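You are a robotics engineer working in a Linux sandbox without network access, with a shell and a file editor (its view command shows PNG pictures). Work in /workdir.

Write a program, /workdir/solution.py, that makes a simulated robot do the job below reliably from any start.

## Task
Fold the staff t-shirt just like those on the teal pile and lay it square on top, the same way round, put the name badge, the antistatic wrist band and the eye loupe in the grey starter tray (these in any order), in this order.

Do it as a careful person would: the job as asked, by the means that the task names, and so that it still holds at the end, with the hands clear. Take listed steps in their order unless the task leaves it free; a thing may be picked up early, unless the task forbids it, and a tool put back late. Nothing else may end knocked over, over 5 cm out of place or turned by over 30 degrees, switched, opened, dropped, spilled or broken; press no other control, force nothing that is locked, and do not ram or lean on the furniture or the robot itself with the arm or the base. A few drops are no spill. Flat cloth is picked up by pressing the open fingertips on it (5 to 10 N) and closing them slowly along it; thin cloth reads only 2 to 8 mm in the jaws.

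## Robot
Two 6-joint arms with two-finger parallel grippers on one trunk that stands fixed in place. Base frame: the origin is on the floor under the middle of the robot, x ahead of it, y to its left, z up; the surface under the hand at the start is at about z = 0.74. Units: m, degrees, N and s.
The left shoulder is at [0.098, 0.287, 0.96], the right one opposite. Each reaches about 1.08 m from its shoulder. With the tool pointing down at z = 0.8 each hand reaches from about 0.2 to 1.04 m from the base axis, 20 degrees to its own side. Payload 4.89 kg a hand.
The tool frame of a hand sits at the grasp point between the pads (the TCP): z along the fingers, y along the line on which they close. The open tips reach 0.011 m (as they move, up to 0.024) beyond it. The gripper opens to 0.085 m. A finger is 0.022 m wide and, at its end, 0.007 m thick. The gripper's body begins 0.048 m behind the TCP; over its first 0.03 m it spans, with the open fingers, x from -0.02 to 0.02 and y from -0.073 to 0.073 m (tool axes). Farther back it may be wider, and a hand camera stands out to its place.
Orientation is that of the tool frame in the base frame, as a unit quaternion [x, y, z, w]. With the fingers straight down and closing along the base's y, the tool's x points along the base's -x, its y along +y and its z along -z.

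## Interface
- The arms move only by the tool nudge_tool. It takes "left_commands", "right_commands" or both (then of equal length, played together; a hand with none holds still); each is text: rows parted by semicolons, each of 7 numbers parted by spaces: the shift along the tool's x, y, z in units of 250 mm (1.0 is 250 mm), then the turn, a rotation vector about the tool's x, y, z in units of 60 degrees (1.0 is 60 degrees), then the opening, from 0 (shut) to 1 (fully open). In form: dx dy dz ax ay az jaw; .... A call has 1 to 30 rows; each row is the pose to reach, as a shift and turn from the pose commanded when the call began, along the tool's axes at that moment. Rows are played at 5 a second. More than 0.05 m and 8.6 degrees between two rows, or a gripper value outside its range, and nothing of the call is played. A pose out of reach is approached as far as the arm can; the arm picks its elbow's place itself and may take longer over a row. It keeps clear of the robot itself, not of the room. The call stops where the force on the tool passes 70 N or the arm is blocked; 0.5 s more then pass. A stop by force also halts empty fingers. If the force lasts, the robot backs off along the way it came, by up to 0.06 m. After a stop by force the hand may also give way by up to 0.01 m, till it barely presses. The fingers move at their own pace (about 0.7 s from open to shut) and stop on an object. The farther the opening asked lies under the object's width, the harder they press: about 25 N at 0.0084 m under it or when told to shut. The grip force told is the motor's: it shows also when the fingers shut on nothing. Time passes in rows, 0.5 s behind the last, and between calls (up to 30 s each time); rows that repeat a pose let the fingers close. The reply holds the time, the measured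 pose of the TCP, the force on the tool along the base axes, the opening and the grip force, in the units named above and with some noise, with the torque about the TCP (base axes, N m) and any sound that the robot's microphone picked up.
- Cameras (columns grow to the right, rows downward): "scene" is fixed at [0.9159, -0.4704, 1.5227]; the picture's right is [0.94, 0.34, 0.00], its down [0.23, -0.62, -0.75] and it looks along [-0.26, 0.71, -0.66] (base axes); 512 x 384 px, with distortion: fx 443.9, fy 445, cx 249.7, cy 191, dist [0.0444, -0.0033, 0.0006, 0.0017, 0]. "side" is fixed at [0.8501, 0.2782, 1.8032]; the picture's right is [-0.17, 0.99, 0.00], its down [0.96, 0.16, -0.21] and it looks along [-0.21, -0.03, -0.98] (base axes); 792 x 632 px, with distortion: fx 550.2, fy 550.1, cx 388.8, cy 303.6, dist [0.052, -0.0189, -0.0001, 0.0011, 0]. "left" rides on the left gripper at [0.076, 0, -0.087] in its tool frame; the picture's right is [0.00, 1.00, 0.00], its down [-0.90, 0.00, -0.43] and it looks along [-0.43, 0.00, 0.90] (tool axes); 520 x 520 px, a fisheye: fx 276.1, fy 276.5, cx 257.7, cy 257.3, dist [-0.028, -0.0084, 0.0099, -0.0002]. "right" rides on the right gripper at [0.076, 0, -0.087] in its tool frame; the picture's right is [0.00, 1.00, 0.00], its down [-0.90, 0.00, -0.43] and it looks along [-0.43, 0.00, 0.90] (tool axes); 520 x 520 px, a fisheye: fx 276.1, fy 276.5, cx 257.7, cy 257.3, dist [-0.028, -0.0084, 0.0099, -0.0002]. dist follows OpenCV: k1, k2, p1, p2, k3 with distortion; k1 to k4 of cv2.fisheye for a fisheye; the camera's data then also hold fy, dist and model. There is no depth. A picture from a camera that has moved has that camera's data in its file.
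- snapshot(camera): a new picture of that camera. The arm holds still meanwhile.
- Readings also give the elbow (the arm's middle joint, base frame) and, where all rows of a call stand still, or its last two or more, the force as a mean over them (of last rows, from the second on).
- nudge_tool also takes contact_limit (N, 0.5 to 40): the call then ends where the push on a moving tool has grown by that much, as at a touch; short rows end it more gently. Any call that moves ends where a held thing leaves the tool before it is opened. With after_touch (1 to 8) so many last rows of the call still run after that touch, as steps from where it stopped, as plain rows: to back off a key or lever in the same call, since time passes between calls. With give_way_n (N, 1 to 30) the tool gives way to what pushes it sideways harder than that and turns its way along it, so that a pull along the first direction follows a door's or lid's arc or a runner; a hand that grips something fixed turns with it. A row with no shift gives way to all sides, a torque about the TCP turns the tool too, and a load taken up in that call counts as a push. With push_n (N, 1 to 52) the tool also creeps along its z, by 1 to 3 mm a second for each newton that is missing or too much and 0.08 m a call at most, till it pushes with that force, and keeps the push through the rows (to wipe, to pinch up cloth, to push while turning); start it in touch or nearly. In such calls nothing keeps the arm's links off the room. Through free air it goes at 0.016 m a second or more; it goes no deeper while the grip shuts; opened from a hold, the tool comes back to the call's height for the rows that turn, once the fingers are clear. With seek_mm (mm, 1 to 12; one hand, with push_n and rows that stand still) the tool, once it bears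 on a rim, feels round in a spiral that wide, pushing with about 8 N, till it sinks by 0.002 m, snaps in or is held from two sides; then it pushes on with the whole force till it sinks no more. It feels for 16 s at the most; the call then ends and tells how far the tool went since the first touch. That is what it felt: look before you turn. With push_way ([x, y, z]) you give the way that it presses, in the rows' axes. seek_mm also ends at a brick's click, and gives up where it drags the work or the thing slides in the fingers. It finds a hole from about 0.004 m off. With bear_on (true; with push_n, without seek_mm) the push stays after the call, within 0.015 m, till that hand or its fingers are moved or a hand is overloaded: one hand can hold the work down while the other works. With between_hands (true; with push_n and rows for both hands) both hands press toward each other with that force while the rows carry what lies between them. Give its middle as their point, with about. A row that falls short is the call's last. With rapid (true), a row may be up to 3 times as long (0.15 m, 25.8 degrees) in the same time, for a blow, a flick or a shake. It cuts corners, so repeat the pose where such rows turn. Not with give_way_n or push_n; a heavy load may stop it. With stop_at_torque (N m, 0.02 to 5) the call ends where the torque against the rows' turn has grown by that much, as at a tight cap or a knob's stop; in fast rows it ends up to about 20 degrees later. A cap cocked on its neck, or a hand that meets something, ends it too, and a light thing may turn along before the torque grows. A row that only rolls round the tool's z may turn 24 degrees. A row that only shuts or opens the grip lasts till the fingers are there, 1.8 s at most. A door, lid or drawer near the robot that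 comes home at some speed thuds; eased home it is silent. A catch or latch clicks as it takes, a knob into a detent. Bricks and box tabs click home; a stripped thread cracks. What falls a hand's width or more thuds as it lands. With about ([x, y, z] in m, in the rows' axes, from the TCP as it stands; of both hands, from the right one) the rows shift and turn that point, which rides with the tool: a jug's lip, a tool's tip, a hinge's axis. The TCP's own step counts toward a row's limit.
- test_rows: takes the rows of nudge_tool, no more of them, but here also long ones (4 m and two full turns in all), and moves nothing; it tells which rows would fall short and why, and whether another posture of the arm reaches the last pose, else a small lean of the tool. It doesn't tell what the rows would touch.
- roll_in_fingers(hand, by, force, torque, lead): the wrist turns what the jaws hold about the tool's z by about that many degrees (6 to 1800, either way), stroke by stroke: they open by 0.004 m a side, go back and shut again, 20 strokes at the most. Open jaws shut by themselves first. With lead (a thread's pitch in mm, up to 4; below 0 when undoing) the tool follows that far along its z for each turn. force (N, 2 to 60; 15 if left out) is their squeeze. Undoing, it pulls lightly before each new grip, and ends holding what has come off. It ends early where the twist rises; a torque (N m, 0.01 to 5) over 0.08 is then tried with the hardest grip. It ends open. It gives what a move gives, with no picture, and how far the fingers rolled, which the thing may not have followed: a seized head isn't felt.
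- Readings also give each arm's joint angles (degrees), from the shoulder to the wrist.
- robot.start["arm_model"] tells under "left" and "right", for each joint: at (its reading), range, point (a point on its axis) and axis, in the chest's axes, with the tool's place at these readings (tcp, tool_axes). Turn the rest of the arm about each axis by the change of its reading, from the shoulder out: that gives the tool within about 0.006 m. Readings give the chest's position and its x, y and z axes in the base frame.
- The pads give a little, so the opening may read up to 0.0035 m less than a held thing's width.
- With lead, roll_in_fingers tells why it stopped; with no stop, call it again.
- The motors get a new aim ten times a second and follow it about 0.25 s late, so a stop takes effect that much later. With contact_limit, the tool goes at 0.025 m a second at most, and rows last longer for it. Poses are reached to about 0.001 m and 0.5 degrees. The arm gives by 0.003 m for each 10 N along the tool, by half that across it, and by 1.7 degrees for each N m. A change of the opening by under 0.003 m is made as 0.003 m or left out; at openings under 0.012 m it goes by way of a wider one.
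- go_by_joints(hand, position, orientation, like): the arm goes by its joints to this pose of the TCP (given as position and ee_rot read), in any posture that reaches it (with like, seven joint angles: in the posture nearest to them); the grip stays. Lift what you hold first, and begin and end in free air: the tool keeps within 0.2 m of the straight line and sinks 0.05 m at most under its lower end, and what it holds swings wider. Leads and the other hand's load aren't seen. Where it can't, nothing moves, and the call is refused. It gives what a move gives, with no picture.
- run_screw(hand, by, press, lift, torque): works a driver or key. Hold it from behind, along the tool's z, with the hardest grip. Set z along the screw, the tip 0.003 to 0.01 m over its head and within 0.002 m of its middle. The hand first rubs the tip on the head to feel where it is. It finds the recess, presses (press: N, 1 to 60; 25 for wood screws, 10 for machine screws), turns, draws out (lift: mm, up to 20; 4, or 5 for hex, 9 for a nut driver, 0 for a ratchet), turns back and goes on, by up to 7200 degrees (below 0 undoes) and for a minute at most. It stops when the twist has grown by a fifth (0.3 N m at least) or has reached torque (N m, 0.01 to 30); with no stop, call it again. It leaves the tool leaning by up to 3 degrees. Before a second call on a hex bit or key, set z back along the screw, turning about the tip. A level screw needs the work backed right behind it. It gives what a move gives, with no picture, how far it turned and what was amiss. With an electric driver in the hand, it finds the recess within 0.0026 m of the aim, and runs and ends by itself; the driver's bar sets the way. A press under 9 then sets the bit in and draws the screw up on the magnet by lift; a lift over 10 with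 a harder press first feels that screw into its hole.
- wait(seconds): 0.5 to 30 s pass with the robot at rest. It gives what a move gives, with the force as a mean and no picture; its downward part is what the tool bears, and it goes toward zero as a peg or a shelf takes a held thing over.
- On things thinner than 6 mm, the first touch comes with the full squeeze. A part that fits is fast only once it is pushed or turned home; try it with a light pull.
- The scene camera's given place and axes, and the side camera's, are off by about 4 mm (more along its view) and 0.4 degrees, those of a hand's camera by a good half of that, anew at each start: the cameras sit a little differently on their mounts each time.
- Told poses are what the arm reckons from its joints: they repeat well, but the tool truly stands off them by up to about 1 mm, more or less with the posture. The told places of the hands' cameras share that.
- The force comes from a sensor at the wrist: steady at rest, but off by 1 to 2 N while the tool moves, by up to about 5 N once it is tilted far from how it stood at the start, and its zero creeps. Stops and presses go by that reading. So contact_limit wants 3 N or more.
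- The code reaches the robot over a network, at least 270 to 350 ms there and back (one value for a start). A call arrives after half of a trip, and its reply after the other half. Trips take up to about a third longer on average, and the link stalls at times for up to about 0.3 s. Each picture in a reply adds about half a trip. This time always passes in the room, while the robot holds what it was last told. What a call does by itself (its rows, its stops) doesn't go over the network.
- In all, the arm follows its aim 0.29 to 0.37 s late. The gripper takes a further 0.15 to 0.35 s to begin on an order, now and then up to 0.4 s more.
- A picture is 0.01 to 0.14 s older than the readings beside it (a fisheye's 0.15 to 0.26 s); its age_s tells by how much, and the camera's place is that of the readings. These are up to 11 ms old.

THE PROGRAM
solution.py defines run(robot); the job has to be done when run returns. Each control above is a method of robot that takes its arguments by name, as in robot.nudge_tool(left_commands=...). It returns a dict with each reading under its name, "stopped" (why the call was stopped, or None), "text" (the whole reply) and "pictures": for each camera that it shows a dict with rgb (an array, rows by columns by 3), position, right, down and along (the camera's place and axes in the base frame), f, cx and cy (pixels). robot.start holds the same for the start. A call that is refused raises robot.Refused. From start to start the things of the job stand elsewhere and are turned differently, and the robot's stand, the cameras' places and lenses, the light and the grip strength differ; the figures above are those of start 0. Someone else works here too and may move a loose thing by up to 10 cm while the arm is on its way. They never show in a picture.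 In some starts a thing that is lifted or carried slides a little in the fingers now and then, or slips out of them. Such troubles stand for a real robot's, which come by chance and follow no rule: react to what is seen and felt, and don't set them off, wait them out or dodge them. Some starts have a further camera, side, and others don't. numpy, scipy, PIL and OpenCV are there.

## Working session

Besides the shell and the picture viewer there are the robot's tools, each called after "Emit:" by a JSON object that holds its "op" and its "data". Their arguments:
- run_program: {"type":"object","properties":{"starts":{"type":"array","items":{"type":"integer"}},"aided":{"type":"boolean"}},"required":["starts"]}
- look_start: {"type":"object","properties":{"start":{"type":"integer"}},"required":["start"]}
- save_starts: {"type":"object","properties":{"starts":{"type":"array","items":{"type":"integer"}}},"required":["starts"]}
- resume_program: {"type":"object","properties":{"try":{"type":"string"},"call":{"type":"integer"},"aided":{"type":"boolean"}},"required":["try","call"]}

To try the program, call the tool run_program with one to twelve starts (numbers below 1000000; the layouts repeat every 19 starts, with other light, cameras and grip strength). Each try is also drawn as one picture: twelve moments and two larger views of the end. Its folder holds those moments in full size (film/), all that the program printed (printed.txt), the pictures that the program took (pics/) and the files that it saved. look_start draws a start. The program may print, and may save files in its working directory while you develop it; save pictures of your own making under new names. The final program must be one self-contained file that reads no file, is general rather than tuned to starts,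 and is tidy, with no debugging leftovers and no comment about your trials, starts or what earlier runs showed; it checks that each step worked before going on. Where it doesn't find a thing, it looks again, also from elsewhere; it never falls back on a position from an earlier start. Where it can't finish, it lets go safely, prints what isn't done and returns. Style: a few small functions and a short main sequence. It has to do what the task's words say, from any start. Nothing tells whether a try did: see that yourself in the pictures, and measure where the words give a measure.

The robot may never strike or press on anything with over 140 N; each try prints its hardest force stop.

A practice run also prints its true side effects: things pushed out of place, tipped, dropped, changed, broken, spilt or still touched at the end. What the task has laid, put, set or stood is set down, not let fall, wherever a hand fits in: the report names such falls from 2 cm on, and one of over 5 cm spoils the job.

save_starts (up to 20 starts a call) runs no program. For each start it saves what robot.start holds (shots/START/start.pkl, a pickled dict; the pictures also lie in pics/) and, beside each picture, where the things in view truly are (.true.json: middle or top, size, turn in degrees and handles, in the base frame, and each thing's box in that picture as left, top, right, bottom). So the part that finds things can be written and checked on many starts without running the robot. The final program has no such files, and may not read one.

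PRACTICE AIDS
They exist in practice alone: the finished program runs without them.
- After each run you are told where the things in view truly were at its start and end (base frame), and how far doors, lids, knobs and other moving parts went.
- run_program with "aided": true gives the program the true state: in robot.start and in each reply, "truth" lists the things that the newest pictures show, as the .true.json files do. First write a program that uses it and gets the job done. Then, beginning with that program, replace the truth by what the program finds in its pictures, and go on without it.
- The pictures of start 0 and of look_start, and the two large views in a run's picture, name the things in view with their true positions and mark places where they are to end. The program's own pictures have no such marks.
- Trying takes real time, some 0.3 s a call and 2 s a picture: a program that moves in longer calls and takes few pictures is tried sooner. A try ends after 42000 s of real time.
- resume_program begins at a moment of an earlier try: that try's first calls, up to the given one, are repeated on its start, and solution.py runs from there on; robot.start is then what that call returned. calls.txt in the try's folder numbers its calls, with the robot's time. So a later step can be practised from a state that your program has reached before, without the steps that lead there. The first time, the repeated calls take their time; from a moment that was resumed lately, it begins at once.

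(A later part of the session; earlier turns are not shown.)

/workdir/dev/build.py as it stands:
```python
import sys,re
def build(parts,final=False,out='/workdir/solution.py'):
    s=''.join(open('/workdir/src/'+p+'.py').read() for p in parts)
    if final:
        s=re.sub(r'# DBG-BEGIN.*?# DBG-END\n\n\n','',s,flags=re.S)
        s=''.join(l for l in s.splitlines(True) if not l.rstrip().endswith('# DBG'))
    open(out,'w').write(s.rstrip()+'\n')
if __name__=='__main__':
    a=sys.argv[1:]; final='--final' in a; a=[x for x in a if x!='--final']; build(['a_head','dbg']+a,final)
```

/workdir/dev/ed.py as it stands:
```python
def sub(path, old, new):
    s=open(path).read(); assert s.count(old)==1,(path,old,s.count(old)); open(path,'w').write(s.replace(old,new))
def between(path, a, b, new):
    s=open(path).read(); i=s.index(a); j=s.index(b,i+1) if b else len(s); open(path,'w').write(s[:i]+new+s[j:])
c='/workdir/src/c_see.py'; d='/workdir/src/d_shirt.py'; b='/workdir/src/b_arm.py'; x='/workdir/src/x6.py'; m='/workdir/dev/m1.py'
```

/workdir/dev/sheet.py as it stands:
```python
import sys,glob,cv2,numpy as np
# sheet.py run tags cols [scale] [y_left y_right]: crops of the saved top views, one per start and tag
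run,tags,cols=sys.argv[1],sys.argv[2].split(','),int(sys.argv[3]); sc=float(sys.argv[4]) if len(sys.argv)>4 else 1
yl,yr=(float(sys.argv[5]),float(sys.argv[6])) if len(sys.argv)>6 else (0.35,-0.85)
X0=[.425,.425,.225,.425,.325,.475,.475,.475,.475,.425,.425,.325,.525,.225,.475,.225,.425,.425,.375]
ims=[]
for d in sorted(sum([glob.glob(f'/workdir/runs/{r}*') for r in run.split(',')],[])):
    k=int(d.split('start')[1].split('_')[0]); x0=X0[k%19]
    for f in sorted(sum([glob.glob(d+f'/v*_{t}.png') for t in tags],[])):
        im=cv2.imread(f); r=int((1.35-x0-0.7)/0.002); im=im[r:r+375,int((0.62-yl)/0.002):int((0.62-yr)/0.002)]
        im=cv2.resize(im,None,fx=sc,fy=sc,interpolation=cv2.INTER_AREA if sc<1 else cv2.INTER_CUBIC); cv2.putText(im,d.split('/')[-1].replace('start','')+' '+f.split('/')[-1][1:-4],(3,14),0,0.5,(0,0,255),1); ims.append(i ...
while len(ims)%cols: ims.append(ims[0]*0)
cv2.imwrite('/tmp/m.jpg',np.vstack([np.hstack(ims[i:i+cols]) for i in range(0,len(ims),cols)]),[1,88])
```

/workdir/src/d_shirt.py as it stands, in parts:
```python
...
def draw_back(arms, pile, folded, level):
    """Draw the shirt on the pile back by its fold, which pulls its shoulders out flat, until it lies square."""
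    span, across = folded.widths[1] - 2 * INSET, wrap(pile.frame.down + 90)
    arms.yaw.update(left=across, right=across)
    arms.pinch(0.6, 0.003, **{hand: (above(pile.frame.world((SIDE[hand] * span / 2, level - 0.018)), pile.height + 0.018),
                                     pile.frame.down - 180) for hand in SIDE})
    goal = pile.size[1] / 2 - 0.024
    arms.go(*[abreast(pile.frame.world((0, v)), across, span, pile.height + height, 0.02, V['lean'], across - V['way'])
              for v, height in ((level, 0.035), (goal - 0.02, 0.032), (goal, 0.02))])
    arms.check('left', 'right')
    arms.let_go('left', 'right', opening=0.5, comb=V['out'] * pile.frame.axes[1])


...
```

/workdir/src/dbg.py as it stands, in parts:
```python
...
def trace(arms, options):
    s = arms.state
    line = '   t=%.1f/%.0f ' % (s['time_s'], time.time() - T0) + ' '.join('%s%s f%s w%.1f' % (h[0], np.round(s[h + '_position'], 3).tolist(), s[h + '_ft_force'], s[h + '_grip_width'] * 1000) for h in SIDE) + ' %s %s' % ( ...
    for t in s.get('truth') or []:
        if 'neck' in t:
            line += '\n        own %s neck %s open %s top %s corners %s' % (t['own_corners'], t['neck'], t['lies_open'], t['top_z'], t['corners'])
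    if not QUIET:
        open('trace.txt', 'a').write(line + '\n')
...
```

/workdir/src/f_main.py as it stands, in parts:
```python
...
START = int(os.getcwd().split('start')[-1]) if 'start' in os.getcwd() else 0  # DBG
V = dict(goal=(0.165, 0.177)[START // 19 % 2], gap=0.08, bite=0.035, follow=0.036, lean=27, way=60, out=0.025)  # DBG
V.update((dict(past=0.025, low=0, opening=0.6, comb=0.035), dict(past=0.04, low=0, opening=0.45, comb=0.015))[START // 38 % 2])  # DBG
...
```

```bash
cd /workdir; PYTHONPATH=dev python3 - <<'EOF'
from ed import *
sub(d,"0.02, V['lean'], across - V['way'])","0.02, 36, across - 55)")
sub(d,"comb=V['out'] * pile.frame.axes[1])","comb=0.02 * pile.frame.axes[1])")
sub('/workdir/src/f_main.py',", lean=27, way=60, out=0.025)",")")
EOF
python3 dev/build.py b_arm c_see d_shirt e_things f_main; cd dev; python3 m1.py 0 15 12 7 1 2>&1 | tail -30; cd ..; cp solution.py dev/solution_042.py
```

```text
== start 0 0.425
The job is done.
time 278 calls 96
== start 15 0.225
The job is done.
time 254 calls 88
== start 12 0.525
The job is done.
time 270 calls 94
== start 7 0.475
The job is done.
time 277 calls 96
== start 1 0.425
The job is done.
time 254 calls 88
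```

Emit:
{"op": "run_program", "data": {"starts": [532,553,574,595,540,563,583,604,549,569,577,590], "aided": true}}

```text
start 532: the program ran to its end; ended at 447 s after 129 calls; force stops 1, the hardest at 76 N; side effects: none; picture: runs/042_start532/film.png
truly, at the start (base frame, m): teal staff t-shirt middle [0.64, -0.113, 0.784], its own corners (two of the hem, then the upper outer ends) [[0.545, -0.114, 0.744], [0.652, -0.095, 0.742], [0.55, -0.235, 0.752], [0.575, -0.048, 0.741]], the middle of its top edge [0.748, -0.153, 0.744], 12% lying open; name badge middle [0.488, 0.315, 0.748], turned 110.0 degrees; grey starter tray inside top [0.738, 0.256, 0.744], turned -106.0 degrees; antistatic wrist band middle [0.578, 0.315, 0.749], turned -102.0 degrees; eye loupe middle [0.587, 0.391, 0.757], turned -166.0 degrees
truly, at the end (base frame, m): teal staff t-shirt middle [0.658, -0.641, 0.792], its own corners (two of the hem, then the upper outer ends) [[0.833, -0.599, 0.799], [0.818, -0.696, 0.787], [0.694, -0.596, 0.786], [0.68, -0.683, 0.799]], the middle of its top edge [0.8, -0.636, 0.785], 28% lying open; name badge middle [0.697, 0.214, 0.752], turned 74.0 degrees; grey starter tray inside top [0.738, 0.256, 0.744], turned -106.0 degrees; antistatic wrist band middle [0.754, 0.261, 0.753], turned -118.0 degrees; eye loupe middle [0.74, 0.324, 0.761], turned 177.0 degrees; grey starter tray middle [0.738, 0.256, 0.755], turned -106.0 degrees; folded teal t-shirt middle [0.675, -0.632, 0.769], turned -89.0 degrees; folded teal t-shirt middle [0.681, -0.634, 0.749], turned -90.0 degrees
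slid [0.003, 0.004] 181.0
pinch 6.7
pinch 5.2
diagonal 0.005 784
pinch 4.8
pinch 6.3
flat 0.005 91 crease [-0.133, -0.126]
pinch 5.2 4.8
strip 90 w [0.269, 0.264] l 0.671 skew -0.003 out 0.008
pinch 6.7 6.3
double 92 w [0.267, 0.281] l 0.36 skew -0.001 out 0.008
pinch 8.1 6.3
aside 90 w [0.274, 0.274] l 0.364 skew 0.0 out 0.006
slid [-0.001, 0.003] 181.3
slid [-0.008, 0.003] 182.0
pinch 7.8 4.1
past over [0.019, 0.034] [-0.003, 0.012] print [-0.014, -0.082]
pinch 4.8 8.1
laid over [0.013, -0.024] [0.001, 0.016] print [-0.01, 0.036]
move_pile: stopped in row 22 (right hand): the force on the tool passed its limit at 76 N (the readings are from after the stop); the commanded pose is now the measured one
slid [0.019, -0.011] 179.3
slid [0.022, -0.007] 180.3
home over [0.008, -0.012] [0.009, -0.003] print [-0.006, 0.023]
The job is done.

start 553: the program ran to its end; ended at 254 s after 82 calls; force stops 0; side effects: antistatic wrist band was let fall 3 cm into its place; picture: runs/042_start553/film.png
truly, at the start (base frame, m): teal staff t-shirt middle [0.467, -0.084, 0.784], its own corners (two of the hem, then the upper outer ends) [[0.373, -0.091, 0.745], [0.478, -0.066, 0.742], [0.384, -0.211, 0.752], [0.4, -0.023, 0.741]], the middle of its top edge [0.577, -0.119, 0.744], 12% lying open; name badge middle [0.297, 0.359, 0.748], turned 175.0 degrees; grey starter tray inside top [0.562, 0.31, 0.744], turned -94.0 degrees; antistatic wrist band middle [0.375, 0.289, 0.749], turned 55.0 degrees; eye loupe middle [0.421, 0.435, 0.757], turned -71.0 degrees; grey starter tray middle [0.562, 0.31, 0.755], turned -94.0 degrees
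truly, at the end (base frame, m): teal staff t-shirt middle [0.542, -0.165, 0.747], its own corners (two of the hem, then the upper outer ends) [[0.454, 0.179, 0.748], [0.689, 0.191, 0.742], [0.849, -0.336, 0.749], [0.552, -0.308, 0.745]], the middle of its top edge [0.5, -0.454, 0.756], 67% lying open; name badge middle [0.521, 0.258, 0.752], turned 86.0 degrees; grey starter tray inside top [0.561, 0.31, 0.744], turned -94.0 degrees; antistatic wrist band middle [0.568, 0.332, 0.753], turned 73.0 degrees; eye loupe middle [0.543, 0.373, 0.761], turned -75.0 degrees; grey starter tray middle [0.561, 0.31, 0.755], turned -94.0 degrees; folded teal t-shirt middle [0.454, -0.598, 0.769], turned -87.0 degrees; folded teal t-shirt middle [0.46, -0.598, 0.749], turned -89.0 degrees
slid [0.001, 0.006] 181.9
pinch 7.6
pinch 7.2
diagonal 0.005 806
pinch 7.6
pinch 6.5
flat 0.005 94 crease [-0.124, -0.081]
fold_onto_pile: the shirt does not lie flat on its face
slid [-0.0, 0.001] 182.9
home over [-0.006, 0.112] [0.515, -0.004] print [-0.005, 0.004]
wrist band: stopped in row 13 (left hand): the held thing left the tool; the commanded pose is now the measured one
Not in place: t-shirt.

start 574: the program ran to its end; ended at 411 s after 118 calls; force stops 0; side effects: none; picture: runs/042_start574/film.png
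truly, at the start (base frame, m): teal staff t-shirt middle [0.553, -0.156, 0.784], its own corners (two of the hem, then the upper outer ends) [[0.458, -0.149, 0.744], [0.566, -0.139, 0.742], [0.452, -0.27, 0.752], [0.495, -0.086, 0.741]], the middle of its top edge [0.657, -0.207, 0.744], 12% lying open; name badge middle [0.384, 0.349, 0.748], turned 157.0 degrees; grey starter tray inside top [0.649, 0.383, 0.744], turned -98.0 degrees; antistatic wrist band middle [0.465, 0.276, 0.749], turned -81.0 degrees; eye loupe middle [0.453, 0.423, 0.757], turned -40.0 degrees; grey starter tray middle [0.649, 0.383, 0.755], turned -98.0 degrees
truly, at the end (base frame, m): teal staff t-shirt middle [0.537, -0.629, 0.793], its own corners (two of the hem, then the upper outer ends) [[0.699, -0.595, 0.791], [0.666, -0.684, 0.796], [0.568, -0.583, 0.792], [0.564, -0.666, 0.798]], the middle of its top edge [0.692, -0.638, 0.785], 27% lying open; name badge middle [0.611, 0.333, 0.752], turned 82.0 degrees; grey starter tray inside top [0.649, 0.383, 0.744], turned -98.0 degrees; antistatic wrist band middle [0.66, 0.384, 0.753], turned -91.0 degrees; eye loupe middle [0.639, 0.443, 0.761], turned -48.0 degrees; grey starter tray middle [0.649, 0.383, 0.755], turned -98.0 degrees; folded teal t-shirt middle [0.543, -0.627, 0.769], turned -89.0 degrees; folded teal t-shirt middle [0.55, -0.63, 0.749], turned -91.0 degrees
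pinch 7.1
pinch 5.3
diagonal 0.004 799
pinch 4.8
pinch 5.5
flat 0.006 92 crease [-0.147, -0.131]
pinch 3.2 4.4
strip 91 w [0.283, 0.265] l 0.681 skew -0.003 out 0.014
pinch 6.0 5.3
double 92 w [0.277, 0.289] l 0.365 skew 0.008 out 0.008
pinch 4.4 5.5
aside 92 w [0.282, 0.288] l 0.372 skew 0.003 out 0.008
slid [-0.007, 0.004] 182.0
pinch 6.0 4.4
past over [0.002, 0.079] [0.01, -0.003] print [-0.002, -0.151]
pinch 0.0 6.4
again 2.3
laid over [0.005, 0.002] [0.006, -0.003] print [-0.008, -0.007]
slid [-0.012, 0.003] 180.3
home over [0.002, 0.003] [0.007, -0.004] print [-0.003, -0.005]
The job is done.

start 595: the program ran to its end; ended at 328 s after 97 calls; force stops 0; side effects: none; picture: runs/042_start595/film.png
truly, at the start (base frame, m): teal staff t-shirt middle [0.678, -0.077, 0.784], its own corners (two of the hem, then the upper outer ends) [[0.584, -0.083, 0.745], [0.69, -0.058, 0.742], [0.594, -0.204, 0.752], [0.611, -0.015, 0.741]], the middle of its top edge [0.788, -0.113, 0.744], 12% lying open; name badge middle [0.532, 0.339, 0.748], turned 136.0 degrees; grey starter tray inside top [0.797, 0.287, 0.744], turned -78.0 degrees; antistatic wrist band middle [0.624, 0.299, 0.749], turned -102.0 degrees; eye loupe middle [0.61, 0.421, 0.757], turned -120.0 degrees
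truly, at the end (base frame, m): teal staff t-shirt middle [0.615, -0.21, 0.754], its own corners (two of the hem, then the upper outer ends) [[0.663, -0.334, 0.752], [0.512, -0.023, 0.745], [0.59, -0.291, 0.752], [0.685, -0.289, 0.745]], the middle of its top edge [0.657, -0.421, 0.742], 31% lying open; name badge middle [0.754, 0.211, 0.752], turned 102.0 degrees; grey starter tray inside top [0.777, 0.266, 0.744], turned -79.0 degrees; antistatic wrist band middle [0.786, 0.277, 0.753], turned -90.0 degrees; eye loupe middle [0.746, 0.326, 0.761], turned -110.0 degrees; grey starter tray middle [0.777, 0.266, 0.755], turned -79.0 degrees; folded teal t-shirt middle [0.703, -0.635, 0.769], turned -88.0 degrees; folded teal t-shirt middle [0.709, -0.639, 0.749], turned -90.0 degrees
slid [0.0, 0.005] 180.0
pinch 6.4
pinch 5.1
diagonal 0.005 793
pinch 5.1
pinch 4.8
flat 0.005 91 crease [-0.147, -0.127]
pinch 3.8 4.8
strip 89 w [0.265, 0.256] l 0.675 skew 0.003 out 0.008
pinch 2.6 28.8
again 3.5
double 95 w [0.266, 0.267] l 0.421 skew -0.017 out 0.007
fold_onto_pile: the shirt is not folded square
slid [-0.003, -0.001] 181.3
home over [-0.008, -0.013] [-0.007, -0.003] print [-0.001, 0.007]
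Not in place: t-shirt.

start 540: the program ran to its end; ended at 451 s after 130 calls; force stops 0; side effects: none; picture: runs/042_start540/film.png
truly, at the start (base frame, m): teal staff t-shirt middle [0.698, -0.095, 0.784], its own corners (two of the hem, then the upper outer ends) [[0.604, -0.086, 0.744], [0.712, -0.078, 0.742], [0.596, -0.207, 0.752], [0.641, -0.024, 0.741]], the middle of its top edge [0.801, -0.147, 0.744], 12% lying open; name badge middle [0.548, 0.323, 0.748], turned -63.0 degrees; grey starter tray inside top [0.786, 0.256, 0.744], turned -101.0 degrees; antistatic wrist band middle [0.639, 0.311, 0.749], turned -63.0 degrees; eye loupe middle [0.618, 0.411, 0.757], turned -71.0 degrees
truly, at the end (base frame, m): teal staff t-shirt middle [0.703, -0.626, 0.796], its own corners (two of the hem, then the upper outer ends) [[0.851, -0.57, 0.781], [0.854, -0.716, 0.792], [0.772, -0.585, 0.787], [0.729, -0.676, 0.797]], the middle of its top edge [0.718, -0.647, 0.81], 25% lying open; name badge middle [0.745, 0.21, 0.752], turned -102.0 degrees; grey starter tray inside top [0.786, 0.256, 0.744], turned -101.0 degrees; antistatic wrist band middle [0.796, 0.254, 0.753], turned -66.0 degrees; eye loupe middle [0.782, 0.32, 0.761], turned -83.0 degrees; grey starter tray middle [0.786, 0.256, 0.755], turned -101.0 degrees; folded teal t-shirt middle [0.713, -0.629, 0.769], turned -90.0 degrees; folded teal t-shirt middle [0.723, -0.633, 0.749], turned -91.0 degrees
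slid [0.005, 0.006] 180.7
pinch 6.0
pinch 6.0
diagonal 0.004 996
pinch 5.2
pinch 5.6
flat 0.005 94 crease [-0.135, -0.099]
pinch 5.2 4.8
strip 89 w [0.243, 0.267] l 0.653 skew 0.03 out 0.021
pinch 4.0 6.4
double 92 w [0.255, 0.276] l 0.365 skew 0.017 out 0.008
pinch 8.5 6.8
aside 92 w [0.278, 0.275] l 0.379 skew 0.013 out 0.008
slid [0.006, -0.006] 179.3
slid [-0.017, -0.004] 180.3
pinch 2.3 7.5
again 6.8
past over [-0.001, 0.047] [0.001, 0.015] print [0.026, -0.113]
pinch 8.5 3.6
laid over [-0.003, -0.033] [0.011, 0.015] print [0.009, 0.015]
slid [0.012, 0.008] 180.7
slid [0.01, 0.007] 179.7
home over [-0.0, -0.014] [0.007, -0.002] print [-0.009, 0.009]
The job is done.

start 563: the program ran to its end; ended at 548 s after 164 calls; force stops 0; side effects: none; picture: runs/042_start563/film.png
truly, at the start (base frame, m): teal staff t-shirt middle [0.754, -0.072, 0.784], its own corners (two of the hem, then the upper outer ends) [[0.66, -0.081, 0.744], [0.765, -0.052, 0.742], [0.676, -0.201, 0.752], [0.685, -0.012, 0.741]], the middle of its top edge [0.866, -0.103, 0.744], 12% lying open; name badge middle [0.598, 0.396, 0.748], turned 164.0 degrees; grey starter tray inside top [0.87, 0.359, 0.744], turned -91.0 degrees; antistatic wrist band middle [0.682, 0.286, 0.749], turned 95.0 degrees; eye loupe middle [0.686, 0.393, 0.757], turned 89.0 degrees
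truly, at the end (base frame, m): teal staff t-shirt middle [0.751, -0.005, 0.783], its own corners (two of the hem, then the upper outer ends) [[0.706, 0.124, 0.75], [0.679, 0.106, 0.741], [0.714, -0.074, 0.741], [0.746, -0.028, 0.77]], the middle of its top edge [0.77, 0.032, 0.746], 13% lying open; name badge middle [0.838, 0.307, 0.752], turned 90.0 degrees; grey starter tray inside top [0.87, 0.359, 0.744], turned -91.0 degrees; antistatic wrist band middle [0.881, 0.369, 0.753], turned 92.0 degrees; eye loupe middle [0.851, 0.423, 0.761], turned 89.0 degrees; grey starter tray middle [0.87, 0.359, 0.755], turned -91.0 degrees; folded teal t-shirt middle [0.759, -0.633, 0.769], turned -89.0 degrees; folded teal t-shirt middle [0.769, -0.625, 0.749], turned -88.0 degrees
pinch 4.8
pinch 4.4
diagonal 0.005 786
pinch 4.8
pinch 2.8
flat 0.004 91 crease [-0.101, -0.11]
pinch 5.6 4.4
strip 91 w [0.269, 0.267] l 0.663 skew -0.001 out 0.02
pinch 4.8 4.0
double 83 w [0.267, 0.288] l 0.351 skew -0.005 out 0.008
pinch 7.2 7.6
aside 94 w [0.274, 0.277] l 0.361 skew -0.004 out 0.011
slid [0.009, -0.015] 179.6
slid [-0.017, -0.013] 179.9
pinch 2.8 4.0
again 3.2
past over [-0.001, 0.042] [0.11, 0.011] print [0.004, -0.095]
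pinch 2.0 0.0
again 4.4
again 0.0
fold_onto_pile: the right hand holds no cloth
slid [0.009, 0.001] 182.9
slid [0.005, 0.002] 180.2
home over [-0.008, -0.014] [-0.008, -0.003] print [-0.004, 0.005]
name badge: the name badge is not in the jaws
eye loupe: the eye loupe is no longer where it was
eye loupe: the eye loupe is no longer where it was
eye loupe: the eye loupe is no longer where it was
eye loupe: the eye loupe is no longer where it was
Not in place: t-shirt, eye loupe.

start 583: the program ran to its end; ended at 435 s after 125 calls; force stops 0; side effects: none; picture: runs/042_start583/film.png
truly, at the start (base frame, m): teal staff t-shirt middle [0.433, -0.145, 0.784], its own corners (two of the hem, then the upper outer ends) [[0.338, -0.138, 0.744], [0.446, -0.128, 0.742], [0.332, -0.259, 0.752], [0.375, -0.075, 0.741]], the middle of its top edge [0.537, -0.196, 0.744], 12% lying open; name badge middle [0.316, 0.31, 0.748], turned -118.0 degrees; grey starter tray inside top [0.537, 0.411, 0.744], turned -87.0 degrees; antistatic wrist band middle [0.403, 0.276, 0.749], turned -83.0 degrees; eye loupe middle [0.403, 0.391, 0.757], turned -4.0 degrees; grey starter tray middle [0.537, 0.411, 0.755], turned -87.0 degrees
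truly, at the end (base frame, m): teal staff t-shirt middle [0.426, -0.637, 0.793], its own corners (two of the hem, then the upper outer ends) [[0.604, -0.57, 0.792], [0.552, -0.671, 0.788], [0.474, -0.594, 0.786], [0.442, -0.679, 0.798]], the middle of its top edge [0.589, -0.64, 0.785], 26% lying open; name badge middle [0.51, 0.36, 0.752], turned -86.0 degrees; grey starter tray inside top [0.537, 0.411, 0.744], turned -87.0 degrees; antistatic wrist band middle [0.548, 0.417, 0.753], turned -84.0 degrees; eye loupe middle [0.514, 0.471, 0.761], turned -1.0 degrees; grey starter tray middle [0.537, 0.411, 0.755], turned -87.0 degrees; folded teal t-shirt middle [0.446, -0.615, 0.769], turned -93.0 degrees; folded teal t-shirt middle [0.45, -0.625, 0.749], turned -95.0 degrees
pinch 6.5
pinch 5.1
diagonal 0.004 930
pinch 4.7
pinch 4.7
flat 0.005 88 crease [-0.13, -0.142]
pinch 4.4 4.7
strip 88 w [0.271, 0.259] l 0.673 skew -0.013 out 0.016
pinch 4.4 6.1
double 84 w [0.268, 0.275] l 0.362 skew 0.001 out 0.007
pinch 3.2 7.2
aside 91 w [0.271, 0.277] l 0.371 skew 0.001 out 0.008
slid [0.012, -0.016] 177.0
pinch 6.8 6.8
past over [0.023, 0.071] [0.0, -0.0] print [-0.013, -0.138]
pinch 8.0 7.2
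laid over [0.018, -0.013] [-0.0, -0.0] print [-0.019, -0.001]
slid [-0.008, -0.02] 175.7
slid [-0.007, -0.021] 175.7
slid [-0.006, -0.01] 175.0
home over [0.014, -0.012] [0.007, -0.002] print [-0.011, -0.0]
The job is done.

start 604: the program ran to its end; ended at 319 s after 95 calls; force stops 0; side effects: none; picture: runs/042_start604/film.png
truly, at the start (base frame, m): teal staff t-shirt middle [0.466, -0.092, 0.784], its own corners (two of the hem, then the upper outer ends) [[0.372, -0.086, 0.744], [0.48, -0.075, 0.742], [0.367, -0.208, 0.752], [0.407, -0.023, 0.741]], the middle of its top edge [0.571, -0.141, 0.744], 12% lying open; name badge middle [0.306, 0.328, 0.748], turned -43.0 degrees; grey starter tray inside top [0.552, 0.24, 0.744], turned -93.0 degrees; antistatic wrist band middle [0.401, 0.277, 0.749], turned -93.0 degrees; eye loupe middle [0.406, 0.361, 0.757], turned -103.0 degrees; grey starter tray middle [0.552, 0.24, 0.755], turned -93.0 degrees
truly, at the end (base frame, m): teal staff t-shirt middle [0.503, -0.079, 0.782], its own corners (two of the hem, then the upper outer ends) [[0.57, -0.098, 0.814], [0.371, -0.092, 0.771], [0.556, 0.023, 0.741], [0.592, -0.119, 0.741]], the middle of its top edge [0.498, -0.069, 0.741], 12% lying open; name badge middle [0.519, 0.158, 0.752], turned -94.0 degrees; grey starter tray inside top [0.556, 0.209, 0.744], turned -94.0 degrees; antistatic wrist band middle [0.566, 0.212, 0.753], turned -97.0 degrees; eye loupe middle [0.54, 0.269, 0.761], turned -106.0 degrees; grey starter tray middle [0.556, 0.209, 0.755], turned -94.0 degrees; folded teal t-shirt middle [0.447, -0.611, 0.769], turned -89.0 degrees; folded teal t-shirt middle [0.454, -0.615, 0.749], turned -91.0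 degrees
slid [-0.001, 0.007] 179.7
pinch 5.2
pinch 4.1
diagonal 0.005 919
pinch 4.4
pinch 5.2
flat 0.006 92 crease [-0.122, -0.1]
pinch 4.1 4.8
strip 90 w [0.262, 0.26] l 0.658 skew -0.0 out 0.007
pinch 3.0 29.6
fold_onto_pile: the right hand holds no cloth
slid [-0.001, -0.006] 180.3
home over [-0.01, -0.013] [-0.007, -0.003] print [-0.001, 0.006]
Not in place: t-shirt.

start 549: the program ran to its end; ended at 432 s after 127 calls; force stops 0; side effects: staff pile was pushed out of place; picture: runs/042_start549/film.png
truly, at the start (base frame, m): teal staff t-shirt middle [0.682, -0.116, 0.784], its own corners (two of the hem, then the upper outer ends) [[0.589, -0.106, 0.744], [0.696, -0.1, 0.742], [0.578, -0.227, 0.752], [0.627, -0.044, 0.741]], the middle of its top edge [0.785, -0.17, 0.744], 12% lying open; name badge middle [0.497, 0.373, 0.748], turned -125.0 degrees; grey starter tray inside top [0.728, 0.304, 0.744], turned -70.0 degrees; antistatic wrist band middle [0.576, 0.325, 0.749], turned -95.0 degrees; eye loupe middle [0.556, 0.475, 0.757], turned 119.0 degrees
truly, at the end (base frame, m): teal staff t-shirt middle [0.67, -0.056, 0.784], its own corners (two of the hem, then the upper outer ends) [[0.729, -0.04, 0.749], [0.709, -0.072, 0.741], [0.619, -0.015, 0.741], [0.716, -0.075, 0.773]], the middle of its top edge [0.63, 0.028, 0.775], 11% lying open; name badge middle [0.716, 0.245, 0.752], turned -70.0 degrees; grey starter tray inside top [0.728, 0.304, 0.744], turned -70.0 degrees; antistatic wrist band middle [0.735, 0.313, 0.753], turned -74.0 degrees; eye loupe middle [0.689, 0.355, 0.761], turned 140.0 degrees; grey starter tray middle [0.728, 0.304, 0.755], turned -70.0 degrees; folded teal t-shirt middle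 [0.666, -0.402, 0.769], turned -87.0 degrees; folded teal t-shirt middle [0.672, -0.401, 0.749], turned -89.0 degrees
slid [0.002, -0.0] 182.7
pinch 4.4
pinch 4.8
diagonal 0.005 912
pinch 6.1
pinch 6.7
flat 0.005 91 crease [-0.13, -0.122]
pinch 2.7 3.6
strip 88 w [0.262, 0.259] l 0.668 skew -0.005 out 0.018
pinch 7.1 6.3
double 89 w [0.277, 0.274] l 0.357 skew -0.011 out 0.008
pinch 7.6 8.0
aside 89 w [0.284, 0.272] l 0.365 skew -0.011 out 0.008
slid [-0.01, -0.004] 184.1
slid [-0.008, -0.001] 182.4
pinch 5.3 5.7
past over [-0.001, 0.036] [0.067, 0.013] print
pinch 8.4 0.0
again 0.0
fold_onto_pile: the right hand holds no cloth
slid [0.011, -0.008] 182.4
, approached as far as the arm can: row 16 (row 16: the arm would meet the other arm; short by 0.024 m and 0.0 degrees)
right join
move_pile: an arm cannot follow its path
, approached as far as the arm can: row 6 (row 6: the arm would meet the other arm; short by 0.023 m and 0.0 degrees)
right joints
move_pile: an arm cannot follow its path
home over [-0.01, -0.014] [-0.007, -0.003] print [-0.004, 0.005]
Not in place: t-shirt, pile.

start 569: the program ran to its end; ended at 416 s after 122 calls; force stops 0; side effects: none; picture: runs/042_start569/film.png
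truly, at the start (base frame, m): teal staff t-shirt middle [0.563, -0.065, 0.784], its own corners (two of the hem, then the upper outer ends) [[0.468, -0.062, 0.745], [0.575, -0.047, 0.742], [0.467, -0.183, 0.752], [0.501, 0.003, 0.741]], the middle of its top edge [0.669, -0.11, 0.744], 12% lying open; name badge middle [0.441, 0.39, 0.748], turned 127.0 degrees; grey starter tray inside top [0.679, 0.367, 0.744], turned -104.0 degrees; antistatic wrist band middle [0.526, 0.335, 0.749], turned -82.0 degrees; eye loupe middle [0.486, 0.489, 0.757], turned -65.0 degrees
truly, at the end (base frame, m): teal staff t-shirt middle [0.614, 0.006, 0.78], its own corners (two of the hem, then the upper outer ends) [[0.624, -0.047, 0.741], [0.653, -0.011, 0.741], [0.688, 0.107, 0.741], [0.678, -0.012, 0.744]], the middle of its top edge [0.608, -0.008, 0.819], 12% lying open; name badge middle [0.636, 0.322, 0.752], turned 76.0 degrees; grey starter tray inside top [0.679, 0.367, 0.744], turned -104.0 degrees; antistatic wrist band middle [0.692, 0.368, 0.753], turned -97.0 degrees; eye loupe middle [0.675, 0.43, 0.761], turned -78.0 degrees; grey starter tray middle [0.679, 0.367, 0.755], turned -104.0 degrees; folded teal t-shirt middle [0.597, -0.527, 0.769], turned -88.0 degrees; folded teal t-shirt middle [0.603, -0.529, 0.749], turned -90.0 degrees
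slid [0.0, 0.008] 181.3
pinch 6.0
pinch 4.8
diagonal 0.007 841
pinch 5.3
pinch 6.8
flat 0.006 92 crease [-0.135, -0.119]
pinch 4.8 4.4
strip 90 w [0.272, 0.267] l 0.68 skew 0.001 out 0.008
pinch 4.4 5.3
double 92 w [0.269, 0.282] l 0.374 skew 0.012 out 0.01
pinch 7.7 6.8
aside 91 w [0.272, 0.278] l 0.386 skew 0.003 out 0.006
slid [-0.009, 0.002] 182.6
pinch 6.8 8.3
past over [0.037, 0.044] [-0.008, -0.003] print
pinch 0.0 6.5
again 0.0
fold_onto_pile: the left hand holds no cloth
slid [-0.009, 0.007] 181.0
home over [-0.008, -0.014] [-0.008, -0.003] print [-0.002, 0.006]
Not in place: t-shirt.

start 577: the program ran to its end; ended at 488 s after 141 calls; force stops 0; side effects: none; picture: runs/042_start577/film.png
truly, at the start (base frame, m): teal staff t-shirt middle [0.732, -0.124, 0.784], its own corners (two of the hem, then the upper outer ends) [[0.637, -0.124, 0.744], [0.744, -0.106, 0.742], [0.641, -0.246, 0.752], [0.668, -0.059, 0.741]], the middle of its top edge [0.84, -0.165, 0.744], 12% lying open; name badge middle [0.534, 0.363, 0.748], turned -72.0 degrees; grey starter tray inside top [0.777, 0.305, 0.744], turned -96.0 degrees; antistatic wrist band middle [0.616, 0.274, 0.749], turned -109.0 degrees; eye loupe middle [0.617, 0.39, 0.757], turned -88.0 degrees; grey starter tray middle [0.777, 0.305, 0.755], turned -96.0 degrees
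truly, at the end (base frame, m): teal staff t-shirt middle [0.704, -0.625, 0.793], its own corners (two of the hem, then the upper outer ends) [[0.864, -0.544, 0.786], [0.873, -0.747, 0.79], [0.742, -0.591, 0.789], [0.725, -0.655, 0.794]], the middle of its top edge [0.853, -0.636, 0.786], 27% lying open; name badge middle [0.744, 0.263, 0.752], turned -96.0 degrees; grey starter tray inside top [0.777, 0.305, 0.744], turned -96.0 degrees; antistatic wrist band middle [0.793, 0.318, 0.753], turned -114.0 degrees; eye loupe middle [0.769, 0.374, 0.761], turned -94.0 degrees; grey starter tray middle [0.777, 0.305, 0.755], turned -96.0 degrees; folded teal t-shirt middle [0.715, -0.627, 0.769], turned -91.0 degrees; folded teal t-shirt middle [0.724, -0.638, 0.749], turned -92.0 degrees
slid [-0.003, 0.004] 180.0
pinch 7.3
fold_onto_pile: stopped in row 19 (right hand): the held thing left the tool; the commanded pose is now the measured one
pinch 0.0
again 0.0
fold_onto_pile: the right hand holds no cloth
pinch 6.3
pinch 6.3
diagonal 0.004 839
pinch 5.6
pinch 5.9
flat 0.006 94 crease [-0.125, -0.091]
pinch 4.6 5.3
strip 89 w [0.256, 0.276] l 0.662 skew 0.004 out 0.013
pinch 4.6 8.0
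double 87 w [0.256, 0.285] l 0.354 skew 0.02 out 0.008
pinch 7.7 8.0
aside 90 w [0.267, 0.28] l 0.361 skew 0.017 out 0.007
slid [-0.001, -0.015] 179.0
slid [-0.013, -0.011] 179.7
pinch 5.9 7.3
past over [-0.002, 0.072] [-0.003, 0.001] print [0.01, -0.121]
pinch 8.0 3.5
laid over [-0.002, -0.012] [0.021, 0.001] print [0.006, 0.001]
slid [0.011, -0.002] 179.0
slid [0.009, 0.002] 179.7
home over [-0.002, -0.005] [0.017, -0.004] print [0.005, -0.004]
The job is done.

start 590: the program ran to its end; ended at 427 s after 122 calls; force stops 0; side effects: none; picture: runs/042_start590/film.png
truly, at the start (base frame, m): teal staff t-shirt middle [0.677, -0.188, 0.784], its own corners (two of the hem, then the upper outer ends) [[0.583, -0.177, 0.745], [0.691, -0.172, 0.742], [0.571, -0.298, 0.752], [0.622, -0.115, 0.741]], the middle of its top edge [0.778, -0.243, 0.744], 12% lying open; name badge middle [0.503, 0.354, 0.748], turned -145.0 degrees; grey starter tray inside top [0.739, 0.326, 0.744], turned -82.0 degrees; antistatic wrist band middle [0.589, 0.281, 0.749], turned 7.0 degrees; eye loupe middle [0.608, 0.432, 0.757], turned -14.0 degrees
truly, at the end (base frame, m): teal staff t-shirt middle [0.607, -0.639, 0.791], its own corners (two of the hem, then the upper outer ends) [[0.793, -0.603, 0.794], [0.724, -0.716, 0.795], [0.635, -0.619, 0.784], [0.617, -0.694, 0.792]], the middle of its top edge [0.762, -0.629, 0.792], 27% lying open; name badge middle [0.717, 0.274, 0.752], turned -82.0 degrees; grey starter tray inside top [0.741, 0.333, 0.744], turned -83.0 degrees; antistatic wrist band middle [0.75, 0.335, 0.753], turned 16.0 degrees; eye loupe middle [0.714, 0.389, 0.761], turned -5.0 degrees; grey starter tray middle [0.741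, 0.333, 0.755], turned -83.0 degrees; folded teal t-shirt middle [0.634, -0.619, 0.769], turned -91.0 degrees; folded teal t-shirt middle [0.639, -0.631, 0.749], turned -93.0 degrees
slid [0.002, -0.003] 180.3
pinch 5.5
pinch 5.2
diagonal 0.005 793
pinch 5.2
pinch 6.1
flat 0.004 90 crease [-0.128, -0.121]
pinch 4.9 4.1
strip 89 w [0.265, 0.254] l 0.666 skew -0.001 out 0.01
pinch 6.1 0.0
again 4.9
double 86 w [0.258, 0.282] l 0.352 skew 0.012 out 0.008
pinch 7.5 7.2
aside 93 w [0.271, 0.282] l 0.36 skew 0.007 out 0.008
slid [0.008, -0.016] 179.3
pinch 3.5 3.5
past over [0.024, 0.039] [-0.002, 0.006] print [-0.009, -0.095]
pinch 6.1 6.7
laid over [0.018, -0.022] [-0.002, 0.006] print [-0.009, 0.028]
slid [-0.011, -0.011] 177.0
home over [0.013, -0.011] [0.006, -0.004] print [-0.003, 0.019]
The job is done.
```

```bash
cd /workdir; ls runs/042_start532 runs/042_start532/pics | head -70; python3 dev/sheet.py 042 past 5 1 -0.05 -0.65; cp /tmp/m.jpg /tmp/m1.jpg;  python3 dev/sheet.py 042 laid 6 1 -0.1 -0.6; cp /tmp/m.jpg /tmp/m2.jpg
```

```text
runs/042_start532:
calls.txt
film
film.png
pics
printed.txt
solution.py
trace.txt
v01_heap.png
v02_trail.png
v03_diagonal.png
v04_corner.png
v05_flat.png
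v06_strip.png
v07_double.png
v08_aside.png
v09_past.png
v10_laid.png
v11_home.png

runs/042_start532/pics:
000_left.json
000_left.png
000_right.json
000_right.png
000_scene.json
000_scene.png
000_side.json
000_side.png
002_right.json
002_right.png
005_left.json
005_left.png
008_right.json
008_right.png
013_right.json
013_right.png
019_right.json
019_right.png
021_right.json
021_right.png
029_left.json
029_left.png
041_right.json
041_right.png
053_left.json
053_left.png
062_right.json
062_right.png
070_right.json
070_right.png
079_right.json
079_right.png
086_right.json
086_right.png
092_right.json
092_right.png
097_right.json
097_right.png
107_right.json
107_right.png
114_right.json
114_right.png
120_right.json
120_right.png
126_right.json
126_right.png
128_right.json
128_right.png
130_left.json
```

View /tmp/m1.jpg

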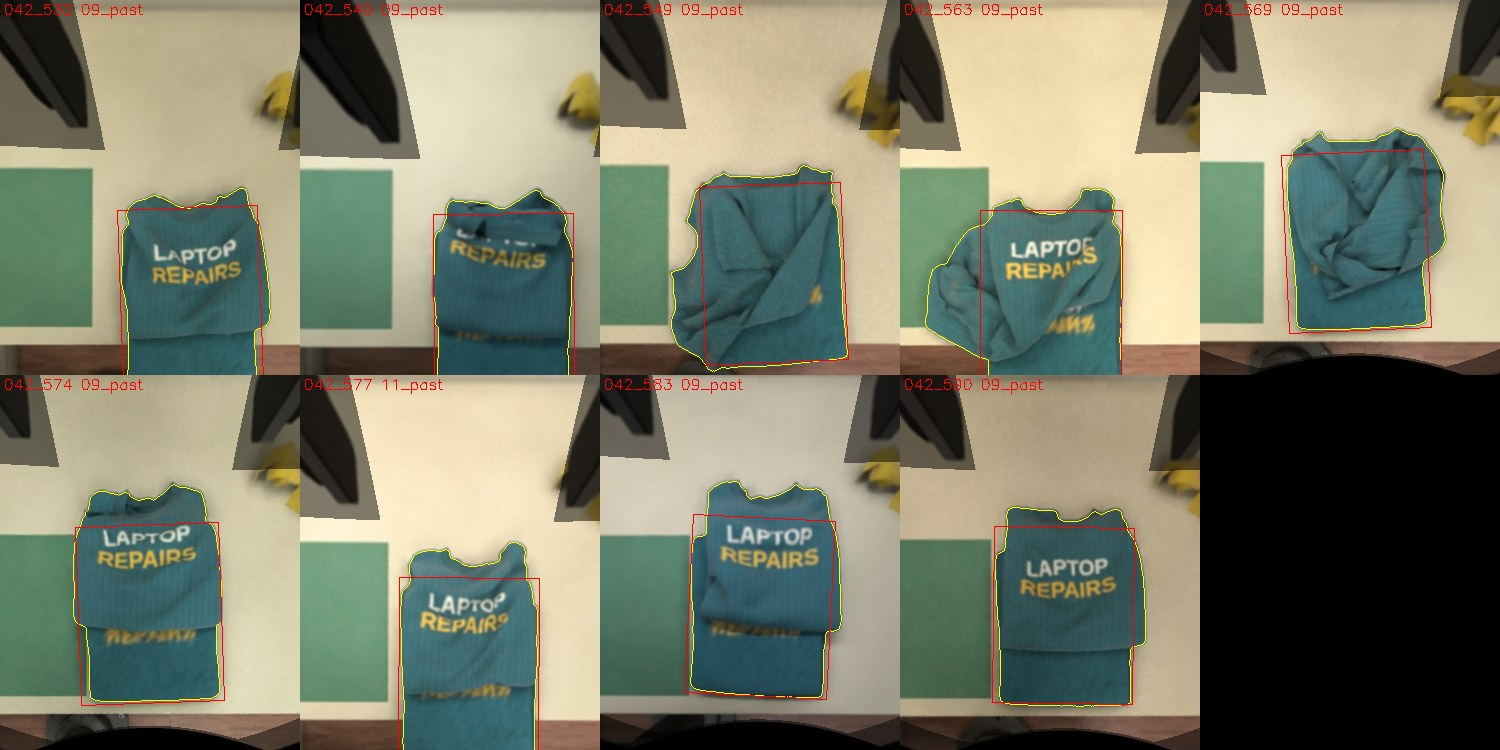

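View /tmp/m2.jpg

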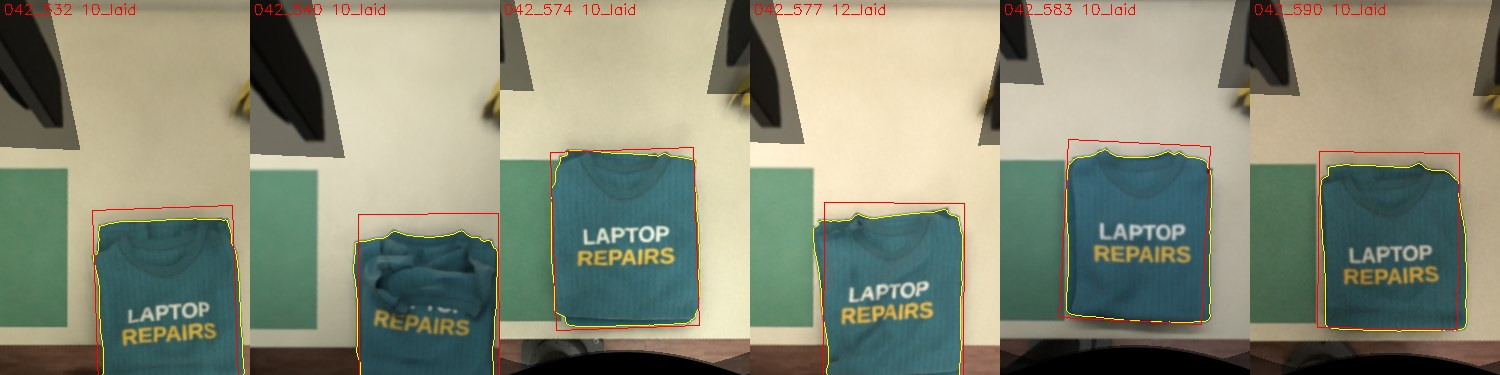

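```bash
cd /workdir; python3 dev/sheet.py 042 aside 5 1 0.32 -0.28; cat > dev/tr.py <<'EOF'
import sys,glob,re
# tr.py run start first last : trace entries (numbered) with own corners only
f=glob.glob(f'/workdir/runs/{sys.argv[1]}_start{sys.argv[2]}/trace.txt')[0]; E=[]
for l in open(f):
    if l.startswith('   t='): E.append(l.strip())
    elif l.startswith('        own') and E: E[-1]+='\n      '+(l.strip() if '-c' in sys.argv else l.strip().split(' corners')[0])
    elif E and '-n' in sys.argv: E[-1]+='\n'+l.rstrip()
a,b=float(sys.argv[3]),float(sys.argv[4])
for e in E:
    t=float(e[2:].split('/')[0])
    if a<=t<=b: print(re.sub(r", 'push_way.*?\]",'',e).replace(', ',',')[:520])
EOF
python3 - <<'EOF'
import glob,re
for f in sorted(glob.glob('/workdir/runs/042*/trace.txt')):
    L=open(f).read().split('\n')
    print(f.split('/')[-2],[ (l.split()[0][2:]) for l in L if 'push_n' in l], [l.split()[0] for l in L if l.startswith('   t=')][-1])
EOF
```

```text
042_start532 ['55.3/583', '78.9/1855', '113.9/3417', '145.9/4687', '170.4/5244', '195.9/6048', '226.7/7331', '274.7/7854', '312.4/9138'] t=446.5/10081
042_start540 ['56.1/678', '77.4/1745', '110.8/3314', '142.8/4609', '168.4/5254', '194.0/6166', '224.3/7358', '272.1/7895', '278.0/8202', '319.9/9835'] t=450.4/10641
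042_start549 ['50.5/313', '72.4/1556', '107.1/3121', '141.9/4602', '163.1/5056', '188.8/5895', '219.2/7218', '264.7/7769', '301.1/8941', '306.3/9201'] t=431.8/10071
042_start553 ['52.8/561', '73.9/1692', '106.6/3138', '137.5/4447'] t=253.2/4930
042_start563 ['38.1/321', '56.0/1349', '93.8/3064', '126.6/4445', '151.8/5029', '160.4/5363', '187.8/6167', '192.8/6438', '222.8/7622', '271.2/8084', '276.1/8313', '316.7/9546', '327.9/10064', '332.9/10304'] t=547.3/11151
042_start569 ['54.5/599', '75.6/1734', '109.6/3287', '141.9/4603', '166.2/5251', '191.8/6082', '219.8/7168', '255.3/7748', '288.9/8880', '294.0/9149'] t=415.4/10098
042_start574 ['41.3/587', '63.0/1665', '95.6/3017', '128.2/4338', '151.8/4904', '177.2/5683', '206.1/6836', '242.0/7394', '281.6/8877', '292.2/9515'] t=410.4/10188
042_start577 ['54.1/627', '73.5/1290', '83.0/1906', '103.1/2635', '125.4/3779', '162.4/5318', '193.9/6605', '219.4/7305', '244.8/8009', '274.6/8939', '323.9/9583', '360.1/10801'] t=487.2/11359
042_start583 ['40.5/577', '64.2/1857', '96.5/3312', '132.1/4787', '156.8/5429', '182.2/6355', '214.8/7714', '252.7/8211', '295.0/9857'] t=434.1/10704
042_start590 ['54.7/552', '77.5/1722', '113.3/3310', '144.7/4609', '169.5/5222', '194.6/6062', '201.0/6459', '231.2/7735', '268.4/8199', '304.9/9464'] t=425.9/10139
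042_start595 ['53.5/606', '75.5/1785', '108.2/3207', '142.6/4566', '167.3/5182', '196.7/6165', '207.1/6687'] t=327.4/7382
042_start604 ['53.8/619', '72.4/1549', '102.4/2939', '133.3/4346', '162.2/5158', '195.2/6361'] t=318.6/7582
```

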